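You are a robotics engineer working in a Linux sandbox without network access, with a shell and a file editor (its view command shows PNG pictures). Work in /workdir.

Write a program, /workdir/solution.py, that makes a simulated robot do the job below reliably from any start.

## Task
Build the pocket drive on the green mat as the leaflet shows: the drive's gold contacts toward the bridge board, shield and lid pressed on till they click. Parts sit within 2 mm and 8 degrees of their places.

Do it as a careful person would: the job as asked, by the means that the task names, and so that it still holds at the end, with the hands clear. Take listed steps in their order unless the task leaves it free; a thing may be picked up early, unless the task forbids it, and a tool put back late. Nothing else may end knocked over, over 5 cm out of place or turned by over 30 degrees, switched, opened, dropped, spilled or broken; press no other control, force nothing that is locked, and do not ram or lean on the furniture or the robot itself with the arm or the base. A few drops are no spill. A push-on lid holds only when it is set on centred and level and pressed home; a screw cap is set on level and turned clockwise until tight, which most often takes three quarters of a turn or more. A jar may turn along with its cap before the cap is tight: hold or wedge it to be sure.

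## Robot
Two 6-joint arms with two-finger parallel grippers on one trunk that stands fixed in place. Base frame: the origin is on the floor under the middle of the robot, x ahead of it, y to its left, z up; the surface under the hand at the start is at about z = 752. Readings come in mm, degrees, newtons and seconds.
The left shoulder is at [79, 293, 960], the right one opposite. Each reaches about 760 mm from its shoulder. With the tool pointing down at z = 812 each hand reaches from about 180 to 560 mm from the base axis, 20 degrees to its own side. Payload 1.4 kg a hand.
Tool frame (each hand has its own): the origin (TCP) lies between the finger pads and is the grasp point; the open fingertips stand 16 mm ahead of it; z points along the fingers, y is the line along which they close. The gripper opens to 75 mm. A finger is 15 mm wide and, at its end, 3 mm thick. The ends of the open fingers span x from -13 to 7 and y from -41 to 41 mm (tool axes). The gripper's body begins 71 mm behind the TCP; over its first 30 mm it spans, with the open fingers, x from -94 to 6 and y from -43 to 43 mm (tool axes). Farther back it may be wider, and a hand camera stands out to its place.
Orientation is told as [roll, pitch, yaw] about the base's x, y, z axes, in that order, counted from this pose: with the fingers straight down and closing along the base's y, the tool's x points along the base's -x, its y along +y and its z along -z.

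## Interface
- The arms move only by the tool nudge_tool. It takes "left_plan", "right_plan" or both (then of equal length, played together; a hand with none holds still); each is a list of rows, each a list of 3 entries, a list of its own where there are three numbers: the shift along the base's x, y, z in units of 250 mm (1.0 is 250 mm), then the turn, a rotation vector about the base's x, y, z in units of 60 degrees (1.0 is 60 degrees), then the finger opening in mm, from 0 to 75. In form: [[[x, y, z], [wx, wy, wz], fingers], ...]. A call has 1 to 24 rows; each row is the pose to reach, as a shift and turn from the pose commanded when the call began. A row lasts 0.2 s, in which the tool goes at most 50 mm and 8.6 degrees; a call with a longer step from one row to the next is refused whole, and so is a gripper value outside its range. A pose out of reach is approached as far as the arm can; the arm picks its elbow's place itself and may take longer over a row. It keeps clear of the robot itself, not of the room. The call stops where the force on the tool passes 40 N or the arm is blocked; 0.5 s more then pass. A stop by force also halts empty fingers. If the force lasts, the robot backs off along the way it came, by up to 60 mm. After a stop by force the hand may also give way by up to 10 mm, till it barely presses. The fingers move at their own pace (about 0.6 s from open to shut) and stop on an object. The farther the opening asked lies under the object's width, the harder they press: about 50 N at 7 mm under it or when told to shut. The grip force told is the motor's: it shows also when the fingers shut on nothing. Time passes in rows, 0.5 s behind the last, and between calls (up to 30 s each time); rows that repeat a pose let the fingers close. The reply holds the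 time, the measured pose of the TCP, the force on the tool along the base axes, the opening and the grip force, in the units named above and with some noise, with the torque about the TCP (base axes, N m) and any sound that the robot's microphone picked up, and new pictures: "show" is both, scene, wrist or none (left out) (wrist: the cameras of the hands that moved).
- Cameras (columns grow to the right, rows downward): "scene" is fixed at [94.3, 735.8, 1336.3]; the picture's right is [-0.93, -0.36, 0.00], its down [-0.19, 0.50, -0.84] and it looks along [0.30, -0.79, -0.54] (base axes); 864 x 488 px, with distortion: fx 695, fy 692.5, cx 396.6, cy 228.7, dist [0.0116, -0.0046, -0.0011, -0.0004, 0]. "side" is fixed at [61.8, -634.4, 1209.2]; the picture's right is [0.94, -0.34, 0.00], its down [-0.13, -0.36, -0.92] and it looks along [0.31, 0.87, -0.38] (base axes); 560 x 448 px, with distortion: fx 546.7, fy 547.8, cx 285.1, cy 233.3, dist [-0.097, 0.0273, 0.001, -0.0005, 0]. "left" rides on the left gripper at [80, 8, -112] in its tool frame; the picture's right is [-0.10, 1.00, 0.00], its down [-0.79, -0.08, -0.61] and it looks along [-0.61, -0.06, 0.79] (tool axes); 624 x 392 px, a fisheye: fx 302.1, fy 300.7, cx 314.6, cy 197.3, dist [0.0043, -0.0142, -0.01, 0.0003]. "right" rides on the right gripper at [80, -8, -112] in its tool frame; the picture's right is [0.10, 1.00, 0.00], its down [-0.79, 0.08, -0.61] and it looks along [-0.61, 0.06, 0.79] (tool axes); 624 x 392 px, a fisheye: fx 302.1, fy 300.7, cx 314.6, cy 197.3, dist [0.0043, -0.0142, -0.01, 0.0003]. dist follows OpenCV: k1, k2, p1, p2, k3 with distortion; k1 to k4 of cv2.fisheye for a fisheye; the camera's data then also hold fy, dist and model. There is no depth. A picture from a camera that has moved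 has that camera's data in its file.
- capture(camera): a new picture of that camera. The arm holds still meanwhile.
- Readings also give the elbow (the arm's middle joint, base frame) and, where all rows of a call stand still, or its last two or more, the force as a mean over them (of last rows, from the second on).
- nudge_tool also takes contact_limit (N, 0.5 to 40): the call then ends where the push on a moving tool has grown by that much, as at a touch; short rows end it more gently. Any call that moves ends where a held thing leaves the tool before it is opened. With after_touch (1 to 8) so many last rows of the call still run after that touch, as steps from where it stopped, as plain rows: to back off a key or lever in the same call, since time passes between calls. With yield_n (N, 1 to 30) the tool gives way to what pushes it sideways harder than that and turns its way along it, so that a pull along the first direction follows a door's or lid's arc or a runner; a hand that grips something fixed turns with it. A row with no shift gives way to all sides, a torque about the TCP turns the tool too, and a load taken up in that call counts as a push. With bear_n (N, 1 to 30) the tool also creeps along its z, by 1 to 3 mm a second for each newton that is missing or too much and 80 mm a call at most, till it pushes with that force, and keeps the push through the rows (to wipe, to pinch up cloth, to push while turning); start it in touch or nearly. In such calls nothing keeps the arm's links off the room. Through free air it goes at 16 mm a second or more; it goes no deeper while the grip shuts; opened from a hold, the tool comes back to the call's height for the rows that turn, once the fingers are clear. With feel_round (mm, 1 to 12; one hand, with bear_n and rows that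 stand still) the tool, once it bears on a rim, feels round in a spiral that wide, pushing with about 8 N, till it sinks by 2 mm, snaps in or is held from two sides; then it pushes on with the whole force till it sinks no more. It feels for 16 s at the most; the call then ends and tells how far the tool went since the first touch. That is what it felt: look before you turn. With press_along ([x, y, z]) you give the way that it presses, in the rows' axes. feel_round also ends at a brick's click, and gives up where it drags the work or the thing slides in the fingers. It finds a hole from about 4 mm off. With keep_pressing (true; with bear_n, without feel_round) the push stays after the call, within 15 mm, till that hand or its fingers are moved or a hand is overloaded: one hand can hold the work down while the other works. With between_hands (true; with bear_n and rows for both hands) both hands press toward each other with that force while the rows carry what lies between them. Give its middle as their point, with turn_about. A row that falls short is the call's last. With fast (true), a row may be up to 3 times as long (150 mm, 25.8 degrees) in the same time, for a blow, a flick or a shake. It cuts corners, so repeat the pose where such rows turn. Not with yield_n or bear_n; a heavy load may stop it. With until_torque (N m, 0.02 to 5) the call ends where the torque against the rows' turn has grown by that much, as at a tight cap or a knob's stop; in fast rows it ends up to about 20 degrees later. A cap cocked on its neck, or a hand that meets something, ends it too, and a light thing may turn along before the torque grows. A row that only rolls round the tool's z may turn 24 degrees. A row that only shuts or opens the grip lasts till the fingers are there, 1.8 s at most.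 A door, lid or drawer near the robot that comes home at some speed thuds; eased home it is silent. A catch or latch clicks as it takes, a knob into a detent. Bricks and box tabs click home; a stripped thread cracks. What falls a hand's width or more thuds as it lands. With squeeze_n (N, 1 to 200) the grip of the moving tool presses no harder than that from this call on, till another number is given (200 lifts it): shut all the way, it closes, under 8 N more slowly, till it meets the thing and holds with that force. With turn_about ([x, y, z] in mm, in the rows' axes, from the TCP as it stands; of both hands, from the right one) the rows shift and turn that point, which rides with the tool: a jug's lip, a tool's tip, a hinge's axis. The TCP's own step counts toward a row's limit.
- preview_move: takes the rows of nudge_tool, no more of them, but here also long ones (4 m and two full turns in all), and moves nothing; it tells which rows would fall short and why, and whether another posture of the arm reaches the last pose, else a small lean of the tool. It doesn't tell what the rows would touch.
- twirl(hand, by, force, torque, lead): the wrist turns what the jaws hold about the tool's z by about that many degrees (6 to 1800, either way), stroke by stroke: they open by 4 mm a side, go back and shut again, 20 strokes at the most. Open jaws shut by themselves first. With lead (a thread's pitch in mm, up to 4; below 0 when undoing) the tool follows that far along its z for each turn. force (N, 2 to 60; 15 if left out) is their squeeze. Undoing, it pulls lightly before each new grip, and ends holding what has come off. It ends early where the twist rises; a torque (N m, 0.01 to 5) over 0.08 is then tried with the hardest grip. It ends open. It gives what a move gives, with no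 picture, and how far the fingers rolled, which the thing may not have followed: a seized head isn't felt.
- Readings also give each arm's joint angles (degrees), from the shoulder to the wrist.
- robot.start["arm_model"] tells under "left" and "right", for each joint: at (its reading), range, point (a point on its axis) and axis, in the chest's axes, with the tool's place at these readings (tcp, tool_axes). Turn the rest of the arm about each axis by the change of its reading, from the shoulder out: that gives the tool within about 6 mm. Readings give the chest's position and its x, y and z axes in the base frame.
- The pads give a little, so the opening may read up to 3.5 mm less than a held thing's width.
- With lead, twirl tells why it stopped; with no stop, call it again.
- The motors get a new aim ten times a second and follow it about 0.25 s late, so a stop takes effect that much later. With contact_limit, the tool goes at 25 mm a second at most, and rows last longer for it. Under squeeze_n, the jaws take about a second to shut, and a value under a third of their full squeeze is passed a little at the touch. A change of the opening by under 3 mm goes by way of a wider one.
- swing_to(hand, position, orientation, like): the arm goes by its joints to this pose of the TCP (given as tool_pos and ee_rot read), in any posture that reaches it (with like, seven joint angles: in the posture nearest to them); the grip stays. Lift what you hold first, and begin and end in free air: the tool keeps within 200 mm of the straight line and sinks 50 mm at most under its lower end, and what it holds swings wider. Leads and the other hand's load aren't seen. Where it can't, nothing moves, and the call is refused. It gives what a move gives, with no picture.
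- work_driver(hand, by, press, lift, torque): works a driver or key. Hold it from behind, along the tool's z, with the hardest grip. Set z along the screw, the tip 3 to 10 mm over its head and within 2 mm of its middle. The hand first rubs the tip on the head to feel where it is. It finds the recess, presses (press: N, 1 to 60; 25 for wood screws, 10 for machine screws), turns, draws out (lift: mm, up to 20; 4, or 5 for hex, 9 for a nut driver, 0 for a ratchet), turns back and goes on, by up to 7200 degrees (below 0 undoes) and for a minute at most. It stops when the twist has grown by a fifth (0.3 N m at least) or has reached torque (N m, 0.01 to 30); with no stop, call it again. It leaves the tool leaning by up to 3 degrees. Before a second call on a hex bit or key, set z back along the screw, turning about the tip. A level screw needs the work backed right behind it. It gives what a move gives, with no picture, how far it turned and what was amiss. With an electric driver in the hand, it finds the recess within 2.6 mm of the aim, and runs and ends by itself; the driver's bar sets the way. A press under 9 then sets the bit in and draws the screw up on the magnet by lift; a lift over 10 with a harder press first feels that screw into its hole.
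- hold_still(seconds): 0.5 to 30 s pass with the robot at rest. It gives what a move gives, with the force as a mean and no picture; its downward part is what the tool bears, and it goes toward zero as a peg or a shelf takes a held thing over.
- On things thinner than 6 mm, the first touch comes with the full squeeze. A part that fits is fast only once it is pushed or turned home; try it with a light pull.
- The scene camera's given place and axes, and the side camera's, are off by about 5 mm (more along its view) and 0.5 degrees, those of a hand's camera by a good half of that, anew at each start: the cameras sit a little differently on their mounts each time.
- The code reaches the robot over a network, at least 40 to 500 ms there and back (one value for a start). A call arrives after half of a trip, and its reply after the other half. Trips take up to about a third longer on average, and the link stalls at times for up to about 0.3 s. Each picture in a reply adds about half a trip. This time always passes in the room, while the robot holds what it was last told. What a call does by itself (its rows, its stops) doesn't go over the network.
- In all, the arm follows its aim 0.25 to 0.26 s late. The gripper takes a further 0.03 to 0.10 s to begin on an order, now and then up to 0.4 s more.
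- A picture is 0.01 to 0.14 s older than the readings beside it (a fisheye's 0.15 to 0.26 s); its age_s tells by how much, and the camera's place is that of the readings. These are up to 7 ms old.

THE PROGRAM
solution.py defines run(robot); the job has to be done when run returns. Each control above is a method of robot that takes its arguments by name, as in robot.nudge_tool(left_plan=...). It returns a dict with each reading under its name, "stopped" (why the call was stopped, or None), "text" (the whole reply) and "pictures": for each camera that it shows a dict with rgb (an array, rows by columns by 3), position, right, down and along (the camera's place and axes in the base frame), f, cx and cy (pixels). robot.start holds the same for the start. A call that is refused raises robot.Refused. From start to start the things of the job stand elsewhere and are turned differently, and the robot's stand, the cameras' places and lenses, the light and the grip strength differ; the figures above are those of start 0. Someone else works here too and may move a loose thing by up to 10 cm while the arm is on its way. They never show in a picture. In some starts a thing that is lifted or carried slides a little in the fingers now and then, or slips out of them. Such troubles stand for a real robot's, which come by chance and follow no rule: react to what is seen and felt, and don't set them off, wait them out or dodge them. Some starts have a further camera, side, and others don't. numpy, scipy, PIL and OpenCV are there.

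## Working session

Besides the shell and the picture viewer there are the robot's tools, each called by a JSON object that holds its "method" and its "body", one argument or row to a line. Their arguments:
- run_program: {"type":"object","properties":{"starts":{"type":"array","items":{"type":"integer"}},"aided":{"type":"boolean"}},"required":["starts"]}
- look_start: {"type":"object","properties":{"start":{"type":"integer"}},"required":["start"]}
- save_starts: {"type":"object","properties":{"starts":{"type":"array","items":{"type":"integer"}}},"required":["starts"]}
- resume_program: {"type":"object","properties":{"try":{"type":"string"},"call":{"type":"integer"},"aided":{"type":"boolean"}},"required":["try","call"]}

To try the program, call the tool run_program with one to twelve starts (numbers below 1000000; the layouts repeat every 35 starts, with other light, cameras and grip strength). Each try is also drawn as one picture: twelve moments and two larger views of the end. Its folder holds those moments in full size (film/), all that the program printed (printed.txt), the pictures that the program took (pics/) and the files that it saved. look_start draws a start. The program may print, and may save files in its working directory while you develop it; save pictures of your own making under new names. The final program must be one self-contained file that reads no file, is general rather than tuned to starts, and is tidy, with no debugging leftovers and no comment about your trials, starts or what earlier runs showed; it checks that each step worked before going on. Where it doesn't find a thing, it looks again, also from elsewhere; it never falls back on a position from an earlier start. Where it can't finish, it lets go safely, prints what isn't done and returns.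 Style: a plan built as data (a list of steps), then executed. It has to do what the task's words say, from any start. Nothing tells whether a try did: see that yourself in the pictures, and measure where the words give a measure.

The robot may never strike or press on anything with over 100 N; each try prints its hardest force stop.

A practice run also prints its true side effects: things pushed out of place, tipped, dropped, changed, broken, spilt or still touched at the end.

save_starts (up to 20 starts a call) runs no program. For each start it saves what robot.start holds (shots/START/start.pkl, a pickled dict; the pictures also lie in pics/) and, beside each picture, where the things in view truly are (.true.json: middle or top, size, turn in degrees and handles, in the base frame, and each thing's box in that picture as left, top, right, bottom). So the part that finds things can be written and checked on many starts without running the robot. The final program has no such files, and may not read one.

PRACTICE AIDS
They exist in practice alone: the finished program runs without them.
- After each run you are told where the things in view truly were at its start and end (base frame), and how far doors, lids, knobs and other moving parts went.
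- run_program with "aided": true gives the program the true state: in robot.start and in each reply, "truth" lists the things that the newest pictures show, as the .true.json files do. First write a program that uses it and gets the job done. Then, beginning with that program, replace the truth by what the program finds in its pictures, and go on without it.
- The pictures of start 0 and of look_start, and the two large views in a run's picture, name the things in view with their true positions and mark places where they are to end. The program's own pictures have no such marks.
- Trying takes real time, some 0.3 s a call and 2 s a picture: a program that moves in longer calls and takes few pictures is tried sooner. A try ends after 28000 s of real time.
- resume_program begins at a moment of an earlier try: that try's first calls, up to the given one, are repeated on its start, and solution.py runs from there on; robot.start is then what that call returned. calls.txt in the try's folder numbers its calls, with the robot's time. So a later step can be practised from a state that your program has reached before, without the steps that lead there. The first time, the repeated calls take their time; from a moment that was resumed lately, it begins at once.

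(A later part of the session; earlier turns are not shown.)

```bash
cd /workdir && sed -n 1590,1640p solution.py && sed -n 2100,2553p solution.py
```

```text
BULK = np.array([(x, y, 68.0) for x in (-6, 94) for y in (-45, -15, 15, 45)] + [(66, y, 62.0) for y in (-30, 0, 30)]
                + [(x, y, z) for x, z in ((-90, 120.0), (-108, 134.0)) for y in (-20, 20)])

OVERSHOOT = 2.5
TOUCH_SPOT = (-11.0, 0.0, FLOOR)
# The lid and the drive go in one end first. Their ways, as (shift outward, height, lean) of that end's edge:
LID_EDGE, LID_HOOKED = 53.2, (2.0, 3.0, 4.5)
LID_WAY = [(0.0, 3.0, 4.5), (-2.2, 3.0, 4.5), (-4.5, 3.0, 4.5), (-5.0, 2.2, 3.0), (-5.0, 1.4, 1.5), (-4.8, 0.0, 0.0),
           (-4.6, -OVERSHOOT, 0.0)]
DRIVE_HOVER, DRIVE_HOOKED = (-2.3, 12.0, 4.5), (-2.3, 5.5, 4.5)
DRIVE_WAY_IN = [(-0.3, 5.5, 4.5), (1.6, 5.5, 4.5), (1.6, 5.0, 4.5), (1.4, 2.5, 4.5), (1.2, 0.0, 4.5)]
DRIVE_WAY_DOWN = [(0.8, -0.5, 3.0), (0.5, -1.0, 1.5), (0.3, -1.5, 0.0), (0.3, -OVERSHOOT, 0.0)]


def end_first(seat, edge, step):
    """A part's pose near its seat, with the end at x = `edge` lower than the other."""
    (shift, height, lean), way = step, np.sign(edge)
    return seat @ pose((edge + shift * way, 0, height), (0, lean * way, 0)) @ flat(-edge, 0, 0)


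def lid_aside(seat, grip):
    """A pose of the held lid from which the camera sees one end of the case."""
    return moved(seat, (0, 0, 14.0)) @ grip @ flat(24, 0, 0) @ inv(grip)


def stations(kind, seat, grip):
    """The poses in the case, besides its seat, that a part passes while it is fitted."""
    if kind is LID:
        return [lid_aside(seat, grip), end_first(seat, LID_EDGE, LID_HOOKED)]
    if kind is DRIVE:
        return [end_first(seat, edge * kind.half[0], DRIVE_HOOKED) for edge in (1, -1)]
    return [pose(TOUCH_SPOT, seat[:3, :3])]


@functools.lru_cache(None)
def finger_points(opening):
    """Points on the lower part of both fingers, in the hand's frame."""
    points = []
    for z in (0, 1, 3, 5, 8, 12, 18, 25, 36, 48, 58):
        back, thickness = (np.interp(z, (0, 1, 25, 58), sizes) for sizes in ((4.8, 6.7, 26.9, 49), (2.3, 2.7, 7.5, 20.7)))
        for share in np.linspace(0, 1, 6):
            outer = thickness + share * (min(thickness, 3) - thickness)
            points += [(share * (back + 5.5) - 5.5, s * (opening / 2 + y), z) for s in (1, -1) for y in (0, outer)]
    return np.array(points)


class Grips:
    """All ways to hold a kind of part. Those that lean or are off centre cost more; they serve to reach farther.

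    `picks` are the hand poses for taking the part up; they differ from `poses` where the hand rolls sideways for that.
    """
            if sight is None:
                continue
            world.steady(sight)
            guesses = world.search(sight, thing, laxness)
            if guesses and apart(guesses[0].place, sight.camera)[0] > 215 + 60 * big:
                sight = self.look_at(guesses[0].place[:3, 3], 170.0 + 30 * big) or sight
                world.steady(sight)
                guesses = world.search(sight, thing, 0.25)
            if guesses:
                yield sight, guesses

    def examine(self, thing):
        """Finds an upset part, and looks from several sides till it is plain how it lies."""
        world, big = self.world, thing.kind.big
        thing.measured = False
        for first, guesses in self.sightings(thing):
            sights, (distance, lean) = [], (190.0, 0.0) if big else (160.0, 30.0)
            others = self.look_round(guesses[0].place[:3, 3], 4, distance, [yaw_of(first.arm.hand)], lean)
            for sight in itertools.chain([first], others):
                if sights:
                    world.steady(sight)
                sights.append(sight)
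                for guess in guesses:
                    guess.add(sight.view, sight.gain, inv(sight.camera), 0.25)
                best, *rivals = sorted(guesses, key=lambda guess: np.mean(guess.misfits))
                rivals = [guess for guess in rivals if guess.kind not in (best.kind, SHIELD, FLIPPED_SHIELD)]
                if len(sights) >= 3 and all(np.mean(rival.misfits) > 1.12 * np.mean(best.misfits) for rival in rivals):
                    break
            if best.kind in (SHIELD, FLIPPED_SHIELD):
                hollow = np.median([hollowness(sight, best.place) for sight in sights]) > 0.2
                best.kind = FLIPPED_SHIELD if hollow else SHIELD
            if sum(misfit < 1 for misfit in best.misfits) >= 2 and best.misfits[-1] + best.misfits[-2] < 2:
                return world.adopt(thing, best)
        raise NotFound(f"the {thing.kind.name} was not found")

    # -------- taking up and putting down

    def approach(self, arm, thing, hand):
        """Looks at a part from just above a hand pose in its frame. Tells whether it lies as was thought."""
        world, planned = self.world, thing.place
        if world.close_looks[arm] < 4:
            self.calibrate(arm)
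            return False
        sight = self.visit(arm, planned @ hand @ flat(0, 0, HOVER), 75.0)
        hover = arm.hand
        world.steady(sight, thing)
        if thing.upset:
            world.measure(sight, thing, 0.3)
        elif not world.spot(sight, thing, 0.3):
            world.lose(thing)
            raise Trouble(f"the {thing.kind.name} is not where it was")
        distance, angle = apart(planned, thing.place)
        return distance < 8 and angle < 10 and apart(hover, arm.hand)[0] < 5

    def pick(self, move):
        """Takes a part up. Tells False, with nothing in the hand, if the move has to be planned anew."""
        if not np.isfinite(move.cost):
            self.drag(move.thing)
        elif self.approach(move.arm, move.thing, move.pick):
            move.arm.set_fingers(move.opening)
            self.grasp(move, move.thing.place, move.pick)
        return move.thing.holder is not None

    def drag(self, thing):
        """Slides a part that no grip reaches toward the robot, with the shut fingers pressed on it."""
        arm, top, shift = self.planner.dragger(thing)
        spot = inv(thing.place) @ top
        if self.approach(arm, thing, spot):
            arm.set_fingers(1.0)
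            arm.touch(thing.place @ spot, 14.0, 2.2)
            arm.must_play(line(arm.aim, moved(arm.aim, shift), stride=8))
            arm.rise(max(0.0, arm.pressing()) + HOVER, 75.0, look=True)
            self.world.put(thing, moved(thing.place, shift), 15, 15)
            if not self.world.spot(self.world.see(arm), thing, 0.3):
                self.world.lose(thing)
                raise Trouble(f"the {thing.kind.name} did not come along")

    def grasp(self, move, place, grip):
        """Comes down round a part with the fingers open, grips it and lifts it a little."""
        world, arm, thing = self.world, move.arm, move.thing
        thing.move = move
        try:
            arm.settle(moved(place @ grip, (0, 0, SAG_ON_GRIP)), thing.kind.half[2] + 4.0)
            arm.set_fingers(0.0, squeeze_n=SQUEEZE)
            off = to_six(inv(grip) @ inv(place) @ arm.hand)
            if arm.width < EMPTY or abs(arm.width + PAD_GIVE - move.width) > (6.0 if thing.upset else 1.5):
                raise Trouble(f"the fingers did not close on the {thing.kind.name} as they should")
        except Trouble:
            thing.failed_holds.append(move.hold)
            world.lose(thing)
            raise
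        thing.failed_holds = []
        world.take(arm, thing, inv(grip @ from_six(off * (1, 0, 1, 0, 1, 0))))
        arm.rise(14.0, look=True)
        self.check_held(world.see(arm))

    def check_held(self, sight):
        thing = sight.arm.held
        in_hand = self.world.measure_held(sight)
        if in_hand is not None:
            thing.in_hand = in_hand
        elif not thing.upset:
            thing.upset = True
            raise Trouble(f"the {thing.kind.name} does not sit in the fingers as it should")

    def let_go(self, arm, gap):
        arm.ease_open(min(75.0, arm.width + gap))
        self.world.release(arm)
        arm.rise(18.0)

    def set_down(self, move):
        arm, thing = move.arm, move.thing
        hand = move.goal @ move.grip
        self.check_held(self.visit(arm, moved(hand, (0, 0, HOVER))))
        points = np.vstack([carry(thing.in_hand, thing.kind.shape.points), finger_points(2.0)])
        arm.touch(moved(hand, (0, 0, TABLE - carry(hand, points)[:, 2].min())), 14.0, 1.0)
        self.let_go(arm, 9.5)

    # -------- fitting

    def locate_case(self, sight):
        world = self.world
        world.disturb(world.case, 0.3)
        if not world.spot(sight, world.case, 0.12):
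            world.lose(world.case)
            raise Trouble("the case is not where it was")

    def observe(self, arm, where):
        """Looks how far the held part is from a pose in the case. The lid hides the case, so the readings have to do."""
        sight, thing = self.world.see(arm), arm.held
        if thing.kind.big:
            self.check_held(sight)
        if thing.kind is not LID:
            self.locate_case(sight)
        return self.offset(thing, where)

    def offset(self, thing, where):
        return to_six(inv(self.world.case.place @ where) @ thing.place)

    def hand_for(self, arm, where):
        return self.world.case.place @ where @ inv(arm.held.in_hand)

    def lower(self, arm, where, height, touching=False):
        """Brings the held part down to this height over a pose in the case, where it may be `touching` something."""
        goal = moved(where, (0, 0, height))
        arm.drop_to(self.hand_for(arm, goal), max(8.0, CLEAR - goal[2, 3]))
        arm.learn_lag(touching)

    def touch_down(self, move):
        """Rests a small part on the case's floor to learn how high it sits in the fingers, and regrips it if need be."""
        arm, thing, spot = move.arm, move.thing, pose(TOUCH_SPOT, move.seat[:3, :3])
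        for _ in range(3):
            self.lower(arm, spot, -3.5, touching=True)
            for _ in range(3):
                if arm.pressing() < 2.2:
                    arm.shift(2.0, look=True)
            sight = self.world.see(arm)
            self.locate_case(sight)
            thing.in_hand = thing.gripped = thing.in_hand @ flat(0, 0, -self.offset(thing, spot)[2])
            wrong = (inv(thing.in_hand) - move.grip)[2, 3]
            self.check_held(sight)
            if -2.3 < wrong < 2.0:
                return
            self.regrip(move)
        raise Trouble(f"the {thing.kind.name} cannot be held at the right height")

    def regrip(self, move):
        """Lets go of the part where it stands on the case's floor, and grips it anew."""
        place = flat(*move.thing.place[:2, 3], TABLE + FLOOR, yaw_of(move.thing.place))
        move.arm.ease_open(move.width + PICK_GAPS[1])
        self.grasp(move, place, move.grip)

    def follow(self, move, poses):
        """Takes the held part through these poses in the case, and tells how far from its seat it is then."""
        move.arm.must_play([move.arm.command_for(self.hand_for(move.arm, where)) for where in poses], look=True)
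        return self.observe(move.arm, move.seat)

    def land(self, move, target):
        """Sets a small part on its seat, or on what is in the way, and tells how far from the seat it came to rest."""
        arm, kind = move.arm, move.thing.kind
        self.lower(arm, target, max(-OVERSHOOT, ENTRY[kind] - 4.5), touching=True)
        off = self.observe(arm, move.seat)
        for _ in range(4):
            if kind is BOARD and 0.7 < off[2] < ENTRY[kind] - 0.7 and arm.pressing() < 4.0:
                arm.shift(off[2] + 1.5, look=True)
                off = self.observe(arm, move.seat)
        return off

    def land_drive(self, move, target):
        """Lowers one end of the drive between its bumpers, slides it against them and lays the other end down."""
        arm = move.arm
        edge = DRIVE.half[0] * (1 if to_six(move.grip @ move.thing.in_hand)[4] > -2.0 else -1)
        hover = end_first(target, edge, DRIVE_HOVER)
        for attempt in range(6):
            self.lower(arm, hover, 0.0)
            off = self.observe(arm, hover)
            if (np.abs(off[:2]) < np.multiply((1.2, 0.4), 1 + attempt / 5)).all():
                break
        arm.shift(DRIVE_HOVER[1] + off[2] - DRIVE_HOOKED[1], look=True)
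        off = self.observe(arm, move.seat)
        for _ in range(3):
            if height_at(off, edge) > ENTRY[DRIVE] - 1.5:
                break
            off = self.follow(move, [end_first(target, edge, step) for step in DRIVE_WAY_IN])
            if height_at(off, -edge) < ENTRY[DRIVE] - 1.0:
                off = self.follow(move, [end_first(target, edge, step) for step in DRIVE_WAY_DOWN])
                break
            target = target @ flat(*np.clip((0.5 * np.sign(edge), 0) - off[:2], (-2.0, -1.2), (2.0, 1.2)), 0)
        return np.r_[0.0, off[1], max(height_at(off, edge), height_at(off, -edge)) - 2.0]

    def land_lid(self, move, target):
        """Hooks the lid over the board end and lays it down. Drawn against the posts, it squares the case up to itself."""
        arm, edge = move.arm, LID_EDGE
        hooked = end_first(target, edge, LID_HOOKED)
        self.lower(arm, lid_aside(move.seat, move.grip), 0.0)
        self.check_held(sight := self.world.see(arm))
        self.locate_case(sight)
        self.lower(arm, hooked, 7.0)
        self.check_held(self.world.see(arm))
        self.lower(arm, hooked, 0.0, touching=True)
        first = off = self.observe(arm, move.seat)
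        if height_at(off, edge) < LID_HOOKED[1] + 1.8:
            off = self.follow(move, [end_first(target, edge, step) for step in LID_WAY])
        self.world.disturb(self.world.case, 3.0)
        return np.r_[0.0, first[1], off[2] + 0.5 * abs(off[4]) - 0.5]

    def insert(self, move):
        world, arm, thing, seat, kind = self.world, move.arm, move.thing, move.seat, move.thing.kind
        first = moved(seat, (0, 0, ENTRY[kind] + 6.0)) if kind.big else pose(np.add(TOUCH_SPOT, (0, 0, 16.0)), seat[:3, :3])
        sight = self.visit(arm, self.hand_for(arm, lid_aside(move.seat, move.grip) if kind is LID else first))
        self.check_held(sight)
        self.locate_case(sight)
        aim, arm.snapped = Aim(kind), False
        land = {LID: self.land_lid, DRIVE: self.land_drive}.get(kind, self.land)
        for attempt in range(5 if kind.big else 9):
            if attempt % 3 == 0 and not kind.big:
                self.touch_down(move)
                self.lower(arm, seat, ENTRY[kind] + 4.0)
                self.locate_case(world.see(arm))
            off = land(move, aim.target(seat))
            if arm.snapped or aim.seated(off):
                self.let_go(arm, RELEASE_GAP)
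                world.fit_in(thing, seat)
                thing.checked, thing.pressed, thing.clicked = False, False, arm.snapped
                return
            aim.missed(off)
        raise Trouble(f"the {kind.name} does not go into its place")

    def free_seats(self, kind):
        seats = SEATS[kind]
        if kind is SHIELD and self.world.inside(BOARD):
            seats = [self.world.inside(BOARD)[0].seat @ inv(SEATS[BOARD][0]) @ seat for seat in seats]
        return [seat for seat in seats if all(apart(seat, t.seat)[0] > 5 for t in self.world.inside(kind))]

    # -------- the steps of the plan

    def survey(self):
        world, pictures = self.world, self.robot.start["pictures"]
        if not self.started:
            self.started = True
            views = [View(pictures[name]) for name in ("scene", "side") if name in pictures]
            views = [(view, view.told, mat_gain(view.rgb)) for view in views]
            views += [(sight.view, sight.camera, sight.gain) for sight in map(world.see, world.arms)]
            views = [(view, camera, gain) for view, camera, gain in views if gain is not None]
            for view in views:
                world.map_mat(*view, 1.0)
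            for view in views:
                world.glance(*view)
        for kind in SOUGHT * 2:
            self.find(kind)
        for kind in filter(world.missing, ON_TRAY):
            world.add_beside(world.known(DRIVE)[0], kind)

    def gather(self):
        """Brings all upset parts to stand upright on the mat; those that may lie on others come first."""
        order = [CASE, LID, DRIVE, SHIELD, BUMPER, BOARD]
        for _ in range(24):
            upset = sorted((t for t in self.world.loose if t.upset), key=lambda t: order.index(t.kind.sort))
            if not upset:
                return
            self.examine(upset[0])
            if upset[0].upset:
                move = self.planner.toward_upright(upset[0])
                if self.pick(move):
                    self.set_down(move)
        raise Trouble(f"the {upset[0].kind.name} cannot be stood upright")

    def place_case(self):
        for _ in range(12):
            todo = [(kind, [seat]) for kind in SEATS if kind is not SHIELD for seat in self.free_seats(kind)]
            todo += [(SHIELD, SEATS[SHIELD])] * (not self.world.inside(SHIELD))
            move = self.planner.toward_site(todo, content=self.case_placed)
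            if move is None:
                self.case_placed = True
                return
            if self.pick(move):
                self.set_down(move)
                self.case_placed = move.final
                for sight in self.look_round(move.goal[:3, 3], 1, 190.0):
                    self.locate_case(sight)
        raise Trouble("the case could not be brought within reach")

    def fit(self, kind, count=1):
        for _ in range(14):
            if len(self.world.inside(kind)) >= count:
                return
            if any(t.upset for t in self.world.loose) or self.world.missing(kind):
                raise Trouble("a part is not where it was")
            move = self.planner.toward_seat(self.world.known(kind), self.free_seats(kind))
            if move.seat is None and np.isfinite(move.cost) and max(apart(move.goal, move.thing.place)) < 4:
                raise Trouble(f"no arm reaches the place of the {kind.name}")
            if self.pick(move):
                (self.set_down if move.seat is None else self.insert)(move)
        raise Trouble(f"the {kind.name} could not be brought to the case")

    def check(self, *kinds):
        """Looks from several sides whether these parts sit in their seats, as far as nothing covers them."""
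        world = self.world
        things = [t for t in world.fitted if t.kind in kinds and not t.checked and not world.inside(LID)
                  and not (t.kind is BUMPER and world.inside(DRIVE))]
        if not things:
            return
        seats = [min(SEATS[t.kind], key=lambda seat: apart(seat, t.seat)[0]) for t in things]
        guesses = {t: Guess(t.kind, t.shape, seat, 1.5, 0.15) for t, seat in zip(things, seats)}
        for sight in self.look_round(world.case.middle, 4):
            self.locate_case(sight)
            for thing, guess in guesses.items():
                guess.add(world.without_neighbours(sight, thing), sight.gain, inv(sight.camera) @ world.case.place, 0.22)
                off = guess.offset
                sizes = np.abs(off[:2]).max(), off[2] + np.radians(np.abs(off[3:5])) @ thing.kind.half[1::-1], abs(off[5])
                thing.checked = sum(m < 1 for m in guess.misfits) >= 2 and np.less(sizes, TOLERANCES[thing.kind]).all()
            if all(thing.checked for thing in things):
                break
        for thing, guess in guesses.items():
            if thing.checked:
                world.fit_in(thing, guess.start @ from_six(guess.offset * (1, 1, 0, 0, 0, 1)))
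            else:
                world.lose(thing)
        if not all(thing.checked for thing in things):
            raise Trouble(f"a {next(t for t in things if not t.checked).kind.name} sits askew")

    def press(self, kind):
        """Presses on a fitted part with the shut fingers till it clicks, or firmly if it clicked as it was set on."""
        world = self.world
        thing = world.inside(kind)[0]
        for along in PRESS_SPOTS[kind]:
            if thing.clicked and thing.pressed:
                break
            arm, top = self.planner.presser(thing.place @ flat(along, 0, kind.half[2]))
            spot = inv(thing.place) @ top
            world.measure(self.visit(arm, moved(top, (0, 0, 12.0)), 75.0), world.case, 0.12)
            top = thing.place @ spot
            arm.snapped, limit = False, FIRM_PRESS if thing.clicked else PRESS_LIMIT
            arm.set_fingers(1.0)
            arm.drop_to(moved(top, (0, 0, -4.0)), 14.0, look=False)
            while not arm.snapped and arm.force[2] < limit and arm.pressing() < 20.0 and arm.hand[2, 3] > top[2, 3] - 6:
                arm.shift(2.5)
            arm.rise(max(0.0, arm.pressing()) + 16.0, look=True)
            thing.clicked, thing.pressed = thing.clicked or arm.snapped, True
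        if not thing.clicked:
            world.lose(thing)
            raise Trouble(f"the {kind.name} did not click")
        if kind is SHIELD and not world.inside(BOARD)[0].riders:
            world.fasten(thing, world.inside(BOARD)[0])
            world.inside(BOARD)[0].checked = False

    def clear_hands(self):
        for arm in self.world.arms:
            self.park(arm)

    # -------- when something went wrong

    def recover(self):
        """Frees the hands and lifts them clear. What they still hold is set down on the mat."""
        world = self.world
        for thing in world.fitted:
            thing.checked = False
        for arm in (arm for arm in world.arms if arm not in self.parked):
            if arm.held is not None and arm.opening == 0:
                arm.play([arm.aim] * 5)
            gone = arm.opening > 0 or arm.dropped_at is not None or arm.width < max(EMPTY, arm.held_width / 8)
            if arm.held is not None and gone:
                world.lose(arm.held)
            if arm.held is None and arm.opening < 70:
                arm.ease_open(min(75.0, max(arm.opening, arm.width + PICK_GAPS[1])))
            elif arm.held is not None:
                arm.held.upset, arm.held_width = True, arm.width
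            arm.play(arm.way_up(arm.aim[2, 3] + max(0.0, TABLE + 40 - arm.hand[2, 3]))[1] or [arm.aim])
            if arm.held is not None:
                self.set_down(self.planner.rest_for(arm))

    def give_up(self):
        """Lets go of all, low over the mat if that can still be done, and takes the hands away."""
        for attempt in range(3):
            try:
                if attempt == 2:
                    for arm in self.world.arms:
                        arm.ease_open(75.0)
                        arm.held = None
                else:
                    self.recover()
                return self.clear_hands()
            except Exception:
                continue

    def undone(self):
        """In words, what the pocket drive still lacks."""
        world = self.world
        lacking = [f"{COUNTS[kind] - len(world.inside(kind))} of {COUNTS[kind]} {kind.name} not fitted"
                   for kind in SEATS if len(world.inside(kind)) < COUNTS[kind]]
        return lacking + [f"{t.kind.name} not pressed home" for t in world.fitted if t.kind in PRESS_SPOTS and not t.clicked]


# ---------------------------------------------------------------- the plan

PATIENCE = 18

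PLAN = [("find the parts", Builder.survey),
        ("stand up parts that fell or sit askew", Builder.gather),
        ("bring the case within reach", Builder.place_case),
        ("bridge board onto its pins", Builder.fit, BOARD),
        ("check the bridge board", Builder.check, BOARD),
        ("shield over the chip", Builder.fit, SHIELD),
        ("press the shield till it clicks", Builder.press, SHIELD),
        *[(f"bumper {count} into its pocket", Builder.fit, BUMPER, count) for count in (1, 2, 3, 4)],
        ("check the bumpers", Builder.check, BOARD, BUMPER),
        ("drive between the bumpers, contacts toward the board", Builder.fit, DRIVE),
        ("check the drive", Builder.check, DRIVE),
        ("lid on", Builder.fit, LID),
        ("press the lid till it clicks", Builder.press, LID),
        ("hands clear", Builder.clear_hands)]


def run(robot):
    """Works through the plan. After a trouble it starts at the top again; each step skips what is done already.

    Troubles use up the patience, and each further part that is fitted renews it.
    """
    builder, step, patience, most_fitted = Builder(robot), PLAN[0][0], PATIENCE, 0
    while patience > 0:
        try:
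            if patience < PATIENCE:
                builder.recover()
            for step, action, *arguments in PLAN:
                action(builder, *arguments)
            print("The pocket drive is built.")
            return
        except Exception as trouble:
            print(f"{step}: {trouble}")
            if len(builder.world.fitted) > most_fitted:
                most_fitted, patience = len(builder.world.fitted), PATIENCE
            patience -= getattr(trouble, "weight", 1)
    builder.give_up()
    print("Not done: " + "; ".join([step, *builder.undone()]))
```

View /workdir/runs/033_start1407/film.png

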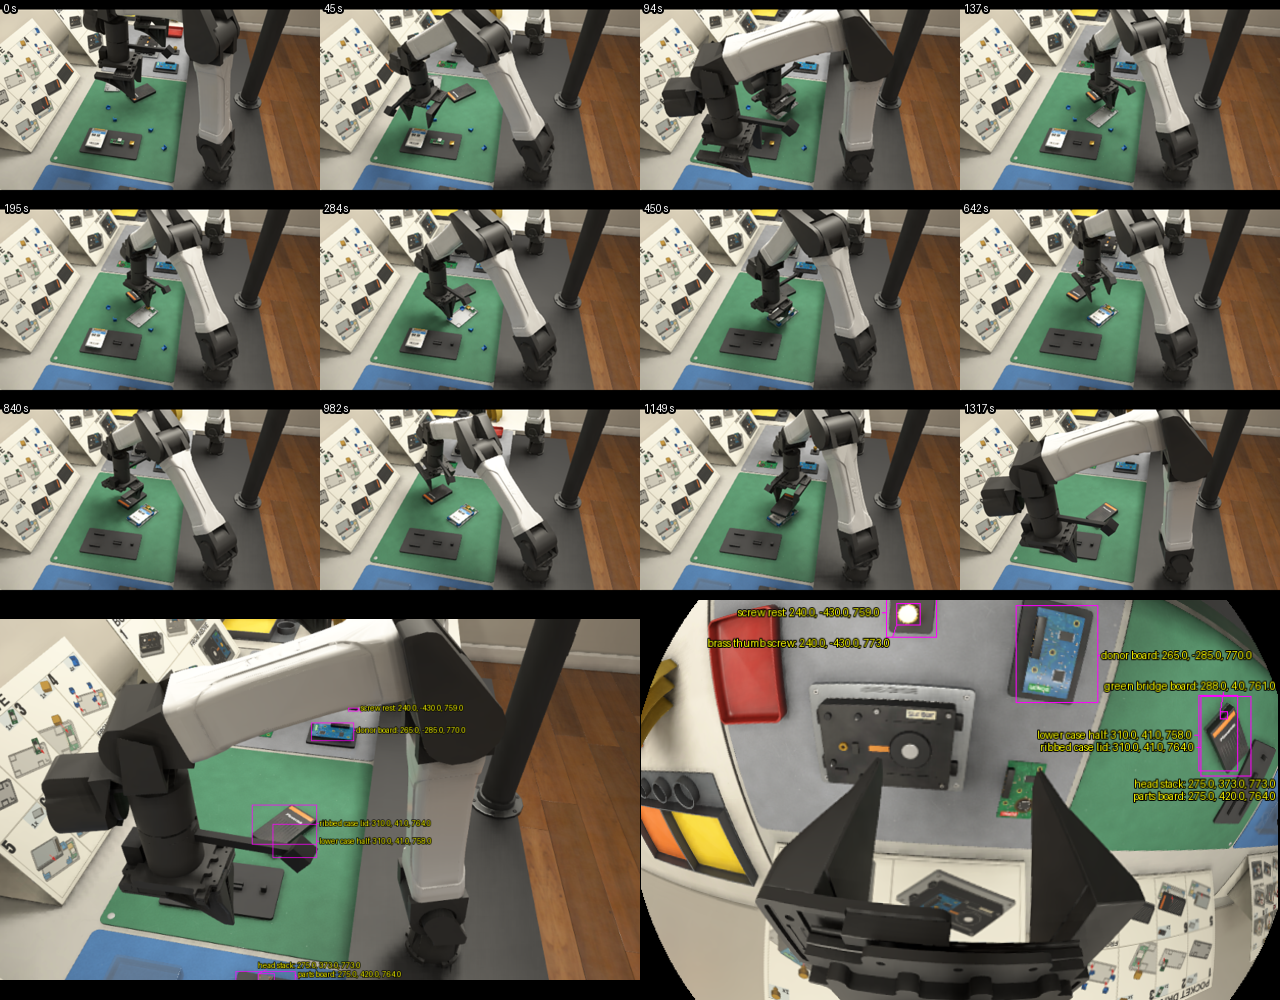

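```bash
cd /workdir && wc -l runs/033_start1407/calls.txt && ls runs/033_start1407/pics | grep png | wc -l && awk '{print substr($0,1,150)}' runs/033_start1407/calls.txt | sed -n '1,5p' && cat dev/tr.sh && cat build.sh && cat dev/show.py && cat dev/ed.py
```

```text
346 runs/033_start1407/calls.txt
188
1 6.7 s nudge_tool
2 10.0 s nudge_tool
3 16.0 s nudge_tool
4 21.6 s nudge_tool
5 24.8 s nudge_tool
#!/bin/sh
# tr.sh RUN FROM TO : trace lines of these calls, shortened
awk -v a=${2:-0} -v b=${3:-9999} '$1>=a && $1<=b' /workdir/runs/$1/trace.txt | sed -E 's/ +/ /g; s/\[ /[/g; s/ \]/]/g; s/ q \[[^]]*\]//; s/(lower case half|blue corner |green bridge |brass chip |small bare |ribbed case )/ /' | grep -v -E "${V:-^$}" | cut -c1-${W:-170}
#!/bin/sh
cd /workdir && cat src/[a-z]_*.py > solution.py && python -c "import ast;ast.parse(open('solution.py').read())" && wc -l solution.py
from lib import *
def fits(run):
    out=[]
    with open(f'/workdir/runs/{run}/fits.pkl','rb') as f:
        while True:
            try: out.append(pickle.load(f))
            except EOFError: return out
def picture(run,call):
    fs=sorted(f for f in glob.glob(f'/workdir/runs/{run}/pics/*.png') if not os.path.basename(f).startswith('000'))
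    fs.sort(key=lambda f:int(os.path.basename(f).split('_')[0]))
    calls=sorted({f['call'] for f in fits(run)}|{int(l.split()[0]) for l in open(f'/workdir/runs/{run}/trace.txt') if ' PIC' in l})
    if not os.environ.get('BACK'): calls=sorted({int(l.split()[0]) for l in open(f'/workdir/runs/{run}/trace.txt') if ' PIC' in l}); return loadpic(fs[calls.index(call)])
    return loadpic(fs[calls.index(call)-len(calls)])
def shape_of(f): return Shape([Block(*b) for b in f['blocks']])
if __name__=='__main__':
    run=sys.argv[1]; F=fits(run); ims=[]; s=int(os.environ.get('S',3)); box=eval(os.environ.get('BOX','(170,20,460,250)')); cols=int(os.environ.get('C',2))
    for a in sys.argv[2:]:
        plain=a.endswith('p'); c=int(a.rstrip('p')); fs=[f for f in F if f['call']==c]
        v=picture(run,c)
        items=[(shape_of(f),f['T']) for f in fs if f['T'] is not None]
        im=overlay(v,items or [(BUMPER.shape,flat(0,0,100))],s,box=box,plain=plain or not items); cv2.putText(im,a,(5,22),0,.8,(0,255,255),2); ims.append(im)
    cv2.imwrite('/workdir/view/s1.png',vcat([hcat(ims[i:i+cols]) for i in range(0,len(ims),cols)]))
def sub(path, old, new, count=1):
    path='/workdir/src/'+path
    s=open(path).read()
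    assert s.count(old)>=1, (path, old)
    assert count!=1 or s.count(old)==1, (path, old, s.count(old))
    open(path,'w').write(s.replace(old,new))
def span(path, start, end, new):
    path='/workdir/src/'+path
    s=open(path).read()
    assert s.count(start)==1, (path,start,s.count(start))
    a=s.index(start); b=s.index(end,a+1) if end else len(s)
    open(path,'w').write(s[:a]+new+s[b:])
```

```bash
cd /workdir && sed -n 1180,1590p solution.py
```

```text
        count = len(ERROR_SIGMAS)
        self.slots = {arm: slice(i * count, (i + 1) * count) for i, arm in enumerate(self.arms)}
        self.state = np.concatenate([arm.errors for arm in self.arms])
        self.cov = block_diag(*(arm.error_covariance() for arm in self.arms))
        self.loose, self.fitted, self.fixtures = [], [], []
        self.active, self.bounds = None, None
        self.gains, self.last_joints = {}, {arm: arm.joints for arm in self.arms}
        self.tip_fits, self.close_looks = {arm: [] for arm in self.arms}, dict.fromkeys(self.arms, 0)
        self.plot = Plot(100, 820, -460, 500, 4.0)
        self.green, self.weight = (np.zeros(self.plot.xy.shape[:2]) for _ in range(2))

    def known(self, sort=None):
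        """The loose parts that were seen from close by."""
        return [t for t in self.loose if (t.measured or t.upset) and sort in (None, t.kind.sort)]

    def inside(self, sort):
        return [t for t in self.fitted if t.kind is sort]

    def missing(self, sort):
        return max(0, COUNTS[sort] - len(self.known(sort)) - len(self.inside(sort)))

    @property
    def case(self):
        return next(iter(self.known(CASE)), None)

    # -------- the filter

    def add(self, kind, place, score):
        thing = Thing(self, kind, score)
        self.state, self.cov = np.pad(self.state, (0, 6)), np.pad(self.cov, (0, 6))
        self.put(thing, place, 30, 30)
        self.loose.append(thing)
        return thing

    def add_beside(self, drive, kind):
        """Adds a part where its rest on the tray is. It shares the doubt about the drive's place."""
        thing, slope = self.add(kind, drive.place @ ON_TRAY[kind], drive.score), np.eye(6)
        slope[:3, 5] = np.radians(np.cross((0, 0, 1), thing.place[:3, 3] - drive.place[:3, 3]))
        self.cov[thing.slot] = slope @ self.cov[drive.slot]
        self.cov[:, thing.slot] = self.cov[:, drive.slot] @ slope.T
        self.cov[thing.slot, thing.slot] += np.diag(np.square([2.0, 2.0, 0.2, 0.02, 0.02, 2.0]))
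        thing.measured, thing.upset = drive.measured, drive.upset

    def put(self, thing, place, sigma, sigma_yaw, resting=True):
        """Forgets where a thing was and takes it to be about here, `resting` level at just this height or not."""
        self.state[thing.slot] = to_state(place)
        self.cov[thing.slot], self.cov[:, thing.slot] = 0, 0
        height, lean = (1.0, 3.0) if not resting else (0.1, 0.02) if place[2, 3] < TABLE + 1 else (0.3, 0.05)
        self.cov[thing.slot, thing.slot] = np.diag(np.square([sigma, sigma, height, lean, lean, sigma_yaw]))

    def disturb(self, thing, sigma):
        self.cov[thing.slot, thing.slot] += np.diag([sigma, sigma, 0, 0, 0, sigma]) ** 2

    def _loosen(self, arm, factor):
        play = np.r_[self.slots[arm]][PLAY]
        self.cov[play, play] += np.square(factor * ERROR_SIGMAS[PLAY])

    def _share_errors(self):
        for arm, slot in self.slots.items():
            arm.errors = self.state[slot].copy()

    def _expect(self, sight, thing, state):
        """The thing's pose in the camera's frame at this state, and its slope by the state."""
        arm, slot = sight.arm, self.slots[sight.arm]

        def seen(x):
            return inv(arm.camera_at(sight.joints, x[slot])) @ from_state(x[thing.slot])

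        T, slope = seen(state), np.zeros((6, len(state)))
        for i in np.r_[slot, thing.slot]:
            nudged = state.copy()
            nudged[i] += 1e-3
            slope[:, i] = to_six(inv(T) @ seen(nudged)) / 1e-3
        return T, slope

    def _update(self, sight, thing, fit, limit=40.0):
        """Takes in a fitted pose, unless it is at odds with what is known."""
        state = self.state
        for _ in range(2):
            T, slope = self._expect(sight, thing, state)
            surprise = to_six(inv(T) @ fit.T) + slope @ (state - self.state)
            weight = inv(slope @ self.cov @ slope.T + fit_noise(fit, thing.kind))
            gain = self.cov @ slope.T @ weight
            state = self.state + gain @ surprise
        if surprise @ weight @ surprise > limit:
            return False
        self.state, self.cov = state, self.cov - gain @ slope @ self.cov
        self._share_errors()
        thing.measured, thing.score = True, 2.0
        self.close_looks[sight.arm] += thing.kind.big
        return True

    # -------- the mat and what stands on it

    def map_mat(self, view, camera, gain, trust):
        maps, shown = self.plot.paint(view, camera, TABLE, gain, 58 if trust > 1 else 72)
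        self.weight = np.where(shown, np.minimum(self.weight, 3) + trust, self.weight)
        self.green += shown * (maps["green"] - self.green) * trust / np.maximum(self.weight, trust)
        self.bounds = None

    def mat_bounds(self):
        """Least and greatest x and y of the green mat."""
        if self.bounds is not None:
            return self.bounds
        green = cv2.morphologyEx((self.green > 0.45).astype(np.uint8), cv2.MORPH_OPEN, np.ones((5, 5), np.uint8))
        count, labels, stats, _ = cv2.connectedComponentsWithStats(green)
        large = [i for i in range(1, count) if stats[i, cv2.CC_STAT_AREA] * self.plot.step ** 2 > 7000]
        if not large:
            raise Trouble("the green mat is not in view")
        points = self.plot.xy[np.isin(labels, large)]
        self.bounds = points.min(0), points.max(0)
        return self.bounds

    def footprint(self, place, half, margin=0.0):
        local = (self.plot.xy - place[:2, 3]) @ place[:2, :2]
        return (np.abs(local) < np.add(half[:2], margin)).all(-1)

    def free_room(self, mover):
        """For each cell of the map, how far the bare mat reaches round it once this thing is lifted."""
        free = cv2.medianBlur((self.green > 0.5).astype(np.uint8), 3) > 0
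        if mover.holder is None and mover.place[2, 3] < TABLE + 5:
            free |= self.footprint(mover.place, mover.kind.half, 12)
        for place, half in self.boxes(mover):
            free &= ~self.footprint(place, half, 2)
        return cv2.distanceTransform(np.pad(free, 1).astype(np.uint8), cv2.DIST_L2, 5)[1:-1, 1:-1] * self.plot.step

    def boxes(self, but=None, around=None):
        """Boxes round all that stands on the table. A case that reaches to the point `around` comes in detail."""
        boxes = list(self.fixtures)
        for thing in self.loose:
            if thing.measured and thing is not but and thing.holder is None:
                if thing.kind is CASE and around is not None and thing.covers(around, 25):
                    boxes += [(thing.place @ T, half) for block in thing.shape.blocks for T, half in block_boxes(block)]
                else:
                    boxes.append((thing.place, thing.kind.half))
        return boxes

    def level_at(self, point, but):
        """Height of what a part would rest on at this point."""
        return max([TABLE] + [T[2, 3] + half[2] for T, half in self.boxes(but, point)
                              if (np.abs(carry(inv(T), point)[:2]) < half[:2]).all()])

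    def crowded(self, thing, point, margin):
        return hits(np.array([[(*point[:2], TABLE)]]), self.boxes(thing), margin)[0]

    def clutter(self, thing, point):
        """How much worse a part at this point may fit, for what is in it, the mat's edge, or things that show behind it."""
        if thing.kind.big:
            return 0.1 * (thing.kind is CASE and bool(self.fitted))
        low, high = self.mat_bounds()
        at_edge = np.minimum(point[:2] - low, high - point[:2]).min() < 25
        return 0.16 * (point[2] < TABLE + 5 and (at_edge or self.crowded(thing, point, 20.0)))

    def taken(self, point, kind):
        """Whether a known part of another kind, or the tray, lies at a spot."""
        return (kind not in ON_TRAY and self.over_tray(point)) or any(
            t.covers(point, 4) for t in self.loose if t.measured and t.kind is not kind and t.holder is None)

    def over_tray(self, point):
        return hits(np.array([[(*point[:2], TABLE)]]), self.fixtures, 0.0)[0]

    # -------- pictures

    def see(self, arm):
        """Takes in the picture of the arm's last reply."""
        view = View(arm.reply["pictures"][arm.name])
        keep = np.ones(len(self.state))
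        keep[self.slots[arm]][PLAY] = math.exp(-0.4 - np.abs(arm.joints - self.last_joints[arm]).mean() / 10)
        self.last_joints[arm] = arm.joints
        self.state, self.cov = self.state * keep, self.cov * np.outer(keep, keep)
        self.cov[self.slots[arm], self.slots[arm]] += np.diag((1 - keep[self.slots[arm]] ** 2) * ERROR_SIGMAS ** 2)
        self._share_errors()
        gain = mat_gain(view.rgb)
        if gain is not None or arm not in self.gains:
            self.gains[arm] = np.ones(3, np.float32) if gain is None else gain
        if len(self.tip_fits[arm]) < 5 and arm.held is None and arm.width > 50:
            self._find_tips(arm, view)
        fingers = Shape(finger_blocks(arm.width, body=True)).cover(view, arm.tips, 2)
        fingers[275:] = True
        sight = Sight(view.masked(fingers), arm, arm.joints, self.gains[arm])
        if self.close_looks[arm] >= 2 and arm.held is None:
            self.map_mat(sight.view, sight.camera, sight.gain, 10.0)
        return sight

    def _find_tips(self, arm, view):
        """Measures where the fingertips are in the camera's frame."""
        lower = np.zeros((view.height, view.width), bool)
        lower[232:] = True
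        fit = refine(view.masked(lower), Shape(finger_blocks(arm.width)), inv(arm.mount),
                     spread(4, 4, 4, 0.2, 0.1, 0.2), reach=16)
        if fit is not None and fit.misfit < 0.5:
            self.tip_fits[arm].append(to_six(arm.mount @ fit.T))
            arm.tips = inv(arm.mount) @ from_six(np.median(self.tip_fits[arm], 0))

    def candidates(self, view, camera, gain, kind, level, near=None, radius=400.0, alone=True):
        """(score, pose) of what looks like this kind of part, standing at this level over the mat."""
        low, high = self.mat_bounds()
        beyond = 14 if alone or kind is BOARD else 45
        low, high = low - beyond, high + (14, beyond)
        if near is not None:
            low, high = np.maximum(low, near - radius), np.minimum(high, near + radius)
        if (high - low).min() < 20:
            return []
        plot = Plot(low[0], high[0], low[1], high[1], 3.0 if kind.big else 2.0)
        maps, _ = plot.paint(view, camera, level + kind.face, gain, 72)
        found = [(score, flat(x, y, level, yaw))
                 for score, x, y, yaw in plot.search(maps, kind, 6 if kind is BUMPER else 3, alone)]
        if not alone:
            return [(score, T) for score, T in found if score > 0.3]
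        found = [(score - max(0.0, self.overhang(kind, T) - 15) / 50, T) for score, T in found]
        return [(score, T) for score, T in found if score > 0.42 and not self.taken(T[:3, 3], kind)]

    def overhang(self, kind, place):
        """How far a part would stand out over the mat's edge."""
        (low, high), extent = self.mat_bounds(), np.abs(place[:2, :2]) @ kind.half[:2]
        return (np.maximum(low - place[:2, 3], place[:2, 3] - high) + extent).max()

    def glance(self, view, camera, gain):
        """Notes what a far picture seems to show of the missing parts, to be checked from close by."""
        for kind in filter(self.missing, SOUGHT):
            for score, place in self.candidates(view, camera, gain, kind, ON_REST if kind in ON_TRAY else TABLE):
                same = [t for t in self.loose if t.kind is kind and apart(t.place, place)[0] < 18 + 0.4 * kind.radius]
                if not same:
                    self.add(kind, place, score)
                elif not same[0].measured:
                    same[0].score = min(1.9, max(same[0].score, score) + 0.1)

    @staticmethod
    def _without_held(sight):
        held = sight.arm.held
        return sight.view.masked(held.shape.cover(sight.view, sight.arm.tips @ held.in_hand, 3)) if held else sight.view

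    def in_view(self, sight, thing):
        """The share of a thing that the picture should show."""
        local = carry(inv(sight.camera) @ thing.place, thing.kind.shape.points)
        pixels = sight.view.project(local)
        pixels = pixels[sight.view.inside(pixels, 6) & (local[:, 2] > 0)].astype(int)
        return (~self._without_held(sight).hidden[pixels[:, 1], pixels[:, 0]]).sum() / len(local)

    def measure(self, sight, thing, least_seen=0.45, insist=True):
        """Fits a thing about where it is expected, and takes the result in; to `insist`, even if it has shifted."""
        T, slope = self._expect(sight, thing, self.state)
        doubt = 2 * slope @ self.cov @ slope.T + np.diag([1.0, 1.0, 1.0, 0.5, 0.5, 1.0])
        reach = 2 * sight.view.focal[0] * math.sqrt(np.trace(doubt[:3, :3])) / norm(T[:3, 3])
        fit = refine_twice(self._without_held(sight), thing.shape, T, inv(doubt), min(max(reach, 4), 16))
        clutter = max(0.2 * thing.upset, 0.1 * (sight.arm.held is not None), self.clutter(thing, thing.place[:3, 3]))
        if believable(fit, thing.kind, sight.gain, least_seen, clutter):
            if self._update(sight, thing, fit):
                return True
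            if insist:
                self.disturb(thing, 2.0)
                self._loosen(sight.arm, 3.0)
                return self._update(sight, thing, fit)
        return False

    def steady(self, sight, but=None):
        """Corrects the arm's errors by the large parts that show well and lie undisturbed."""
        for thing in self.known():
            covered = any(t.upset and t.kind.big and norm(t.middle - thing.middle) < 100 for t in self.loose)
            if (thing.kind.big and thing is not but and thing.holder is None and not covered
                    and norm(thing.middle - sight.camera[:3, 3]) < 320 and self.in_view(sight, thing) > 0.7):
                self.measure(sight, thing, insist=False)

    def hunt(self, sight, thing, radius=140.0):
        """Searches a picture for a thing that is not just where it was expected; the nearest of its kind will do."""
        view, kind, before = self._without_held(sight), thing.kind, thing.place
        found = self.candidates(view, sight.camera, sight.gain, kind, before[2, 3], before[:2, 3], radius)
        twins = [t for t in self.known(kind) if t is not thing]
        lean = 0.7 if self.close_looks[sight.arm] >= 2 else 3.0
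        yaws = {CASE: (0, 180), DRIVE: (0, 180), BUMPER: range(0, 360, 30), SHIELD: (0, 30, 60)}.get(kind, (0,))
        for _, guess in sorted(found, key=lambda c: apart(before, c[1])[0] - 60 * c[0]):
            if any(apart(t.place, guess)[0] < 12 for t in twins):
                continue
            fit = identify(view, kind, thing.shape, inv(sight.camera) @ guess, spread(8, 8, 3 * lean, lean, lean, 20), yaws)
            clutter = self.clutter(thing, guess[:3, 3]) - 0.07 * (not thing.measured)
            if not believable(fit, kind, sight.gain, clutter=clutter):
                continue
            place = sight.camera @ fit.T
            self.put(thing, flat(*place[:2, 3], guess[2, 3], yaw_of(place)), 30, 30)
            if self._update(sight, thing, fit, 40.0 if thing.measured else 24.0):
                return True
            self.put(thing, before, 30, 30)
        return False

    def spot(self, sight, thing, least_seen=0.45):
        """Measures a known thing, which may have been shifted on the mat. Tells whether it was found."""
        return self.measure(sight, thing, least_seen) or (thing.place[2, 3] < TABLE + 1 and self.hunt(sight, thing))

    def search(self, sight, thing, laxness):
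        """Guesses at how an upset part lies, at the spot of a picture that looks most like it."""
        sort, view, eye, best = thing.kind.sort, sight.view, inv(sight.camera), []
        for other in self.loose + self.fitted:
            alike = [b for b in other.kind.shape.blocks if b.name.split()[0] in LOOKALIKES.get(sort, ())]
            if alike and other.measured:
                view = view.masked(Shape(alike).cover(view, eye @ other.place, 4))
        for _, guess in self.candidates(view, sight.camera, sight.gain, sort, TABLE, alone=False)[:3]:
            ray, height = sight.camera[:3, 3] - carry(guess, (0, 0, sort.face)), TABLE
            for _ in range(2):
                height = self.level_at(guess[:3, 3] + ray * (height - TABLE) / ray[2], thing)
            guess, found = moved(guess, ray * (height - TABLE) / ray[2]), []
            level = sort in (SHIELD, BUMPER) and not self.crowded(thing, guess[:3, 3], 12.0)
            prior = spread(8, 8, *([0.01] * 3 if level else [12 if sort.big else 3, 8, 8]), 20)
            for kind in LIES[sort]:
                shape = thing.own_shape if kind is sort else kind.shape
                yaws = (0, 180) if kind.big else range(0, kind.period, 30)
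                fit = identify(sight.view, kind, shape, eye @ guess, prior, yaws)
                if believable(fit, kind, sight.gain, 0.5 if kind.big else 0.7, 0.25):
                    place = sight.camera @ fit.T
                    place = flat(*place[:2, 3], TABLE, yaw_of(place)) if level else place
                    found += [(fit.misfit, Guess(kind, shape, place @ flat(0, 0, 0, yaw), 2.5, 0.6, level))
                              for yaw in range(0, 360, 90 if kind is ROOFED_BUMPER else 360)]
            found.sort(key=lambda pair: pair[0])
            if found and found[0][0] < (best[0][0] if best else sort.misfit + laxness):
                best = found
            if best and best[0][0] < 0.7 * sort.misfit:
                break
        return [guess for _, guess in best]

    def adopt(self, thing, guess):
        """Accepts a guess. The thing stays upset unless it stands upright on the mat or on its rest."""
        place, kind = guess.place, guess.kind
        middle = carry(place, (0, 0, kind.half[2] / 2))
        levels = [self.level_at(middle, thing)] + [ON_PLATE, ON_REST] * bool(self.over_tray(middle))
        level = min(levels, key=lambda level: abs(level - place[2, 3]))
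        resting = tilt_of(place) < (2.0 if kind.big else 7.0) and abs(max(place[2, 3], TABLE) - level) < 3.5
        if resting or tilt_of(place) > 25:
            place = flat(*middle[:2], level if resting else middle[2] - kind.half[2] / 2, yaw_of(place))
        place[2, 3] = max(place[2, 3], TABLE)
        thing.kind, thing.measured = kind, True
        thing.upset = not (resting and kind is kind.sort and (level == TABLE or (level == ON_REST and kind in ON_TRAY)))
        self.put(thing, place, 2, 3, resting)

    def lose(self, thing):
        """Notes that a thing is no longer where or as it should be."""
        place = thing.place
        if thing.holder is not None:
            spot = place[:3, 3] if thing.holder.dropped_at is None else thing.holder.dropped_at
            thing.holder.held = thing.holder = None
            place = flat(*spot[:2], TABLE, yaw_of(place))
        if thing.seat is not None:
            self.fitted.remove(thing)
            self.loose.append(thing)
            thing.seat = None
            self._furnish_case()
        thing.measured, thing.upset = False, True
        self.put(thing, place, 30, 30)

    # -------- parts in the hand and in the case

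    def take(self, arm, thing, in_hand):
        if thing.holder is None and thing.place[2, 3] < TABLE + 1:
            self.green[self.footprint(thing.place, thing.kind.half, 10)] = 1.0
        arm.held, arm.held_width, arm.dropped_at = thing, arm.width, None
        thing.holder, thing.in_hand, thing.gripped = arm, in_hand, in_hand

    def release(self, arm):
        thing, place = arm.held, arm.held.place
        arm.held = thing.holder = None
        self.put(thing, flat(*place[:2, 3], TABLE, yaw_of(place)), 3, 4)

    @staticmethod
    def measure_held(sight):
        """Fits the part in the fingers. A small part keeps its height and lean there, which one picture cannot tell."""
        arm, thing = sight.arm, sight.arm.held
        gripped, fit = arm.tips @ thing.gripped, None
        if thing.kind.big:
            prior, reaches = seen_from(thing.gripped, spread(2, 0.4, 0.8, 0.7, 3, 1)), (1, 4, 8)
        else:
            prior, reaches = seen_from(flat(0, 0, 0, yaw_of(thing.gripped)), spread(3, 0.3, 0.005, 0.005, 0.005, 0.7)), (4,)
        for reach in reaches:
            if reach < 8 or fit is None or fit.misfit > 0.42:
                other = refine(sight.view, thing.shape, gripped, prior, reach, start=arm.tips @ thing.in_hand)
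                if fit is None or (other is not None and other.misfit < fit.misfit - 0.005 * reach):
                    fit = other
        good = fit is not None and fit.seen > 0.07 and fit.misfit < thing.kind.misfit + (0.24 if thing.kind.big else 0.16)
        return inv(arm.tips) @ fit.T if good else None

    def without_neighbours(self, sight, thing):
        """The picture without the other fitted parts, as far as they stand beside this one."""
        eye, others = inv(sight.camera), [t for t in self.fitted if t is not thing and t.kind is not SHIELD]
        hidden = np.any([t.shape.cover(sight.view, eye @ t.place, 1) for t in others] + [sight.view.hidden], 0)
        return sight.view.masked(hidden & ~thing.shape.cover(sight.view, eye @ thing.place, 2))

    def fit_in(self, thing, seat):
        if thing in self.loose:
            self.loose.remove(thing)
            self.fitted.append(thing)
        thing.seat = flat(*seat[:3, 3], yaw_of(seat))
        self._furnish_case()

    def fasten(self, thing, carrier):
        """Makes a part that has snapped onto another one a piece of it."""
        place = inv(carrier.seat) @ thing.seat
        carrier.own_shape = Shape(carrier.shape.blocks + [block.at(place) for block in thing.shape.blocks])
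        carrier.riders = [(place, thing.kind.half)]
        self._furnish_case()

    def _furnish_case(self):
        parts = [t for t in self.fitted if not (t.kind is SHIELD and t.clicked)]
        self.case.own_shape = Shape(CASE.shape.blocks + [b.at(t.seat) for t in parts for b in t.shape.blocks])


# ---------------------------------------------------------------- choosing arms, grips and places

PITCHES = (0, 8, -8, 16, -16, 24, -24, 32, -31, 38, 46)
ROLLS = {DRIVE: (0, 2.5, -2.5, 5, -5, 9, -9, 13, -13), LID: (0, 2, -2, 4, -4, 6.5, -6.5)}
PICK_GAPS, RELEASE_GAP = (12.0, 6.5), 5.5
DETOUR = 6.0
VIEW_HEIGHT, NEIGHBOURS = TABLE + 38.0, TABLE + 48.0
# The lower edges of the fingers' roots, the gripper's body and the camera, in the hand's frame.
BULK = np.array([(x, y, 68.0) for x in (-6, 94) for y in (-45, -15, 15, 45)] + [(66, y, 62.0) for y in (-30, 0, 30)]
```

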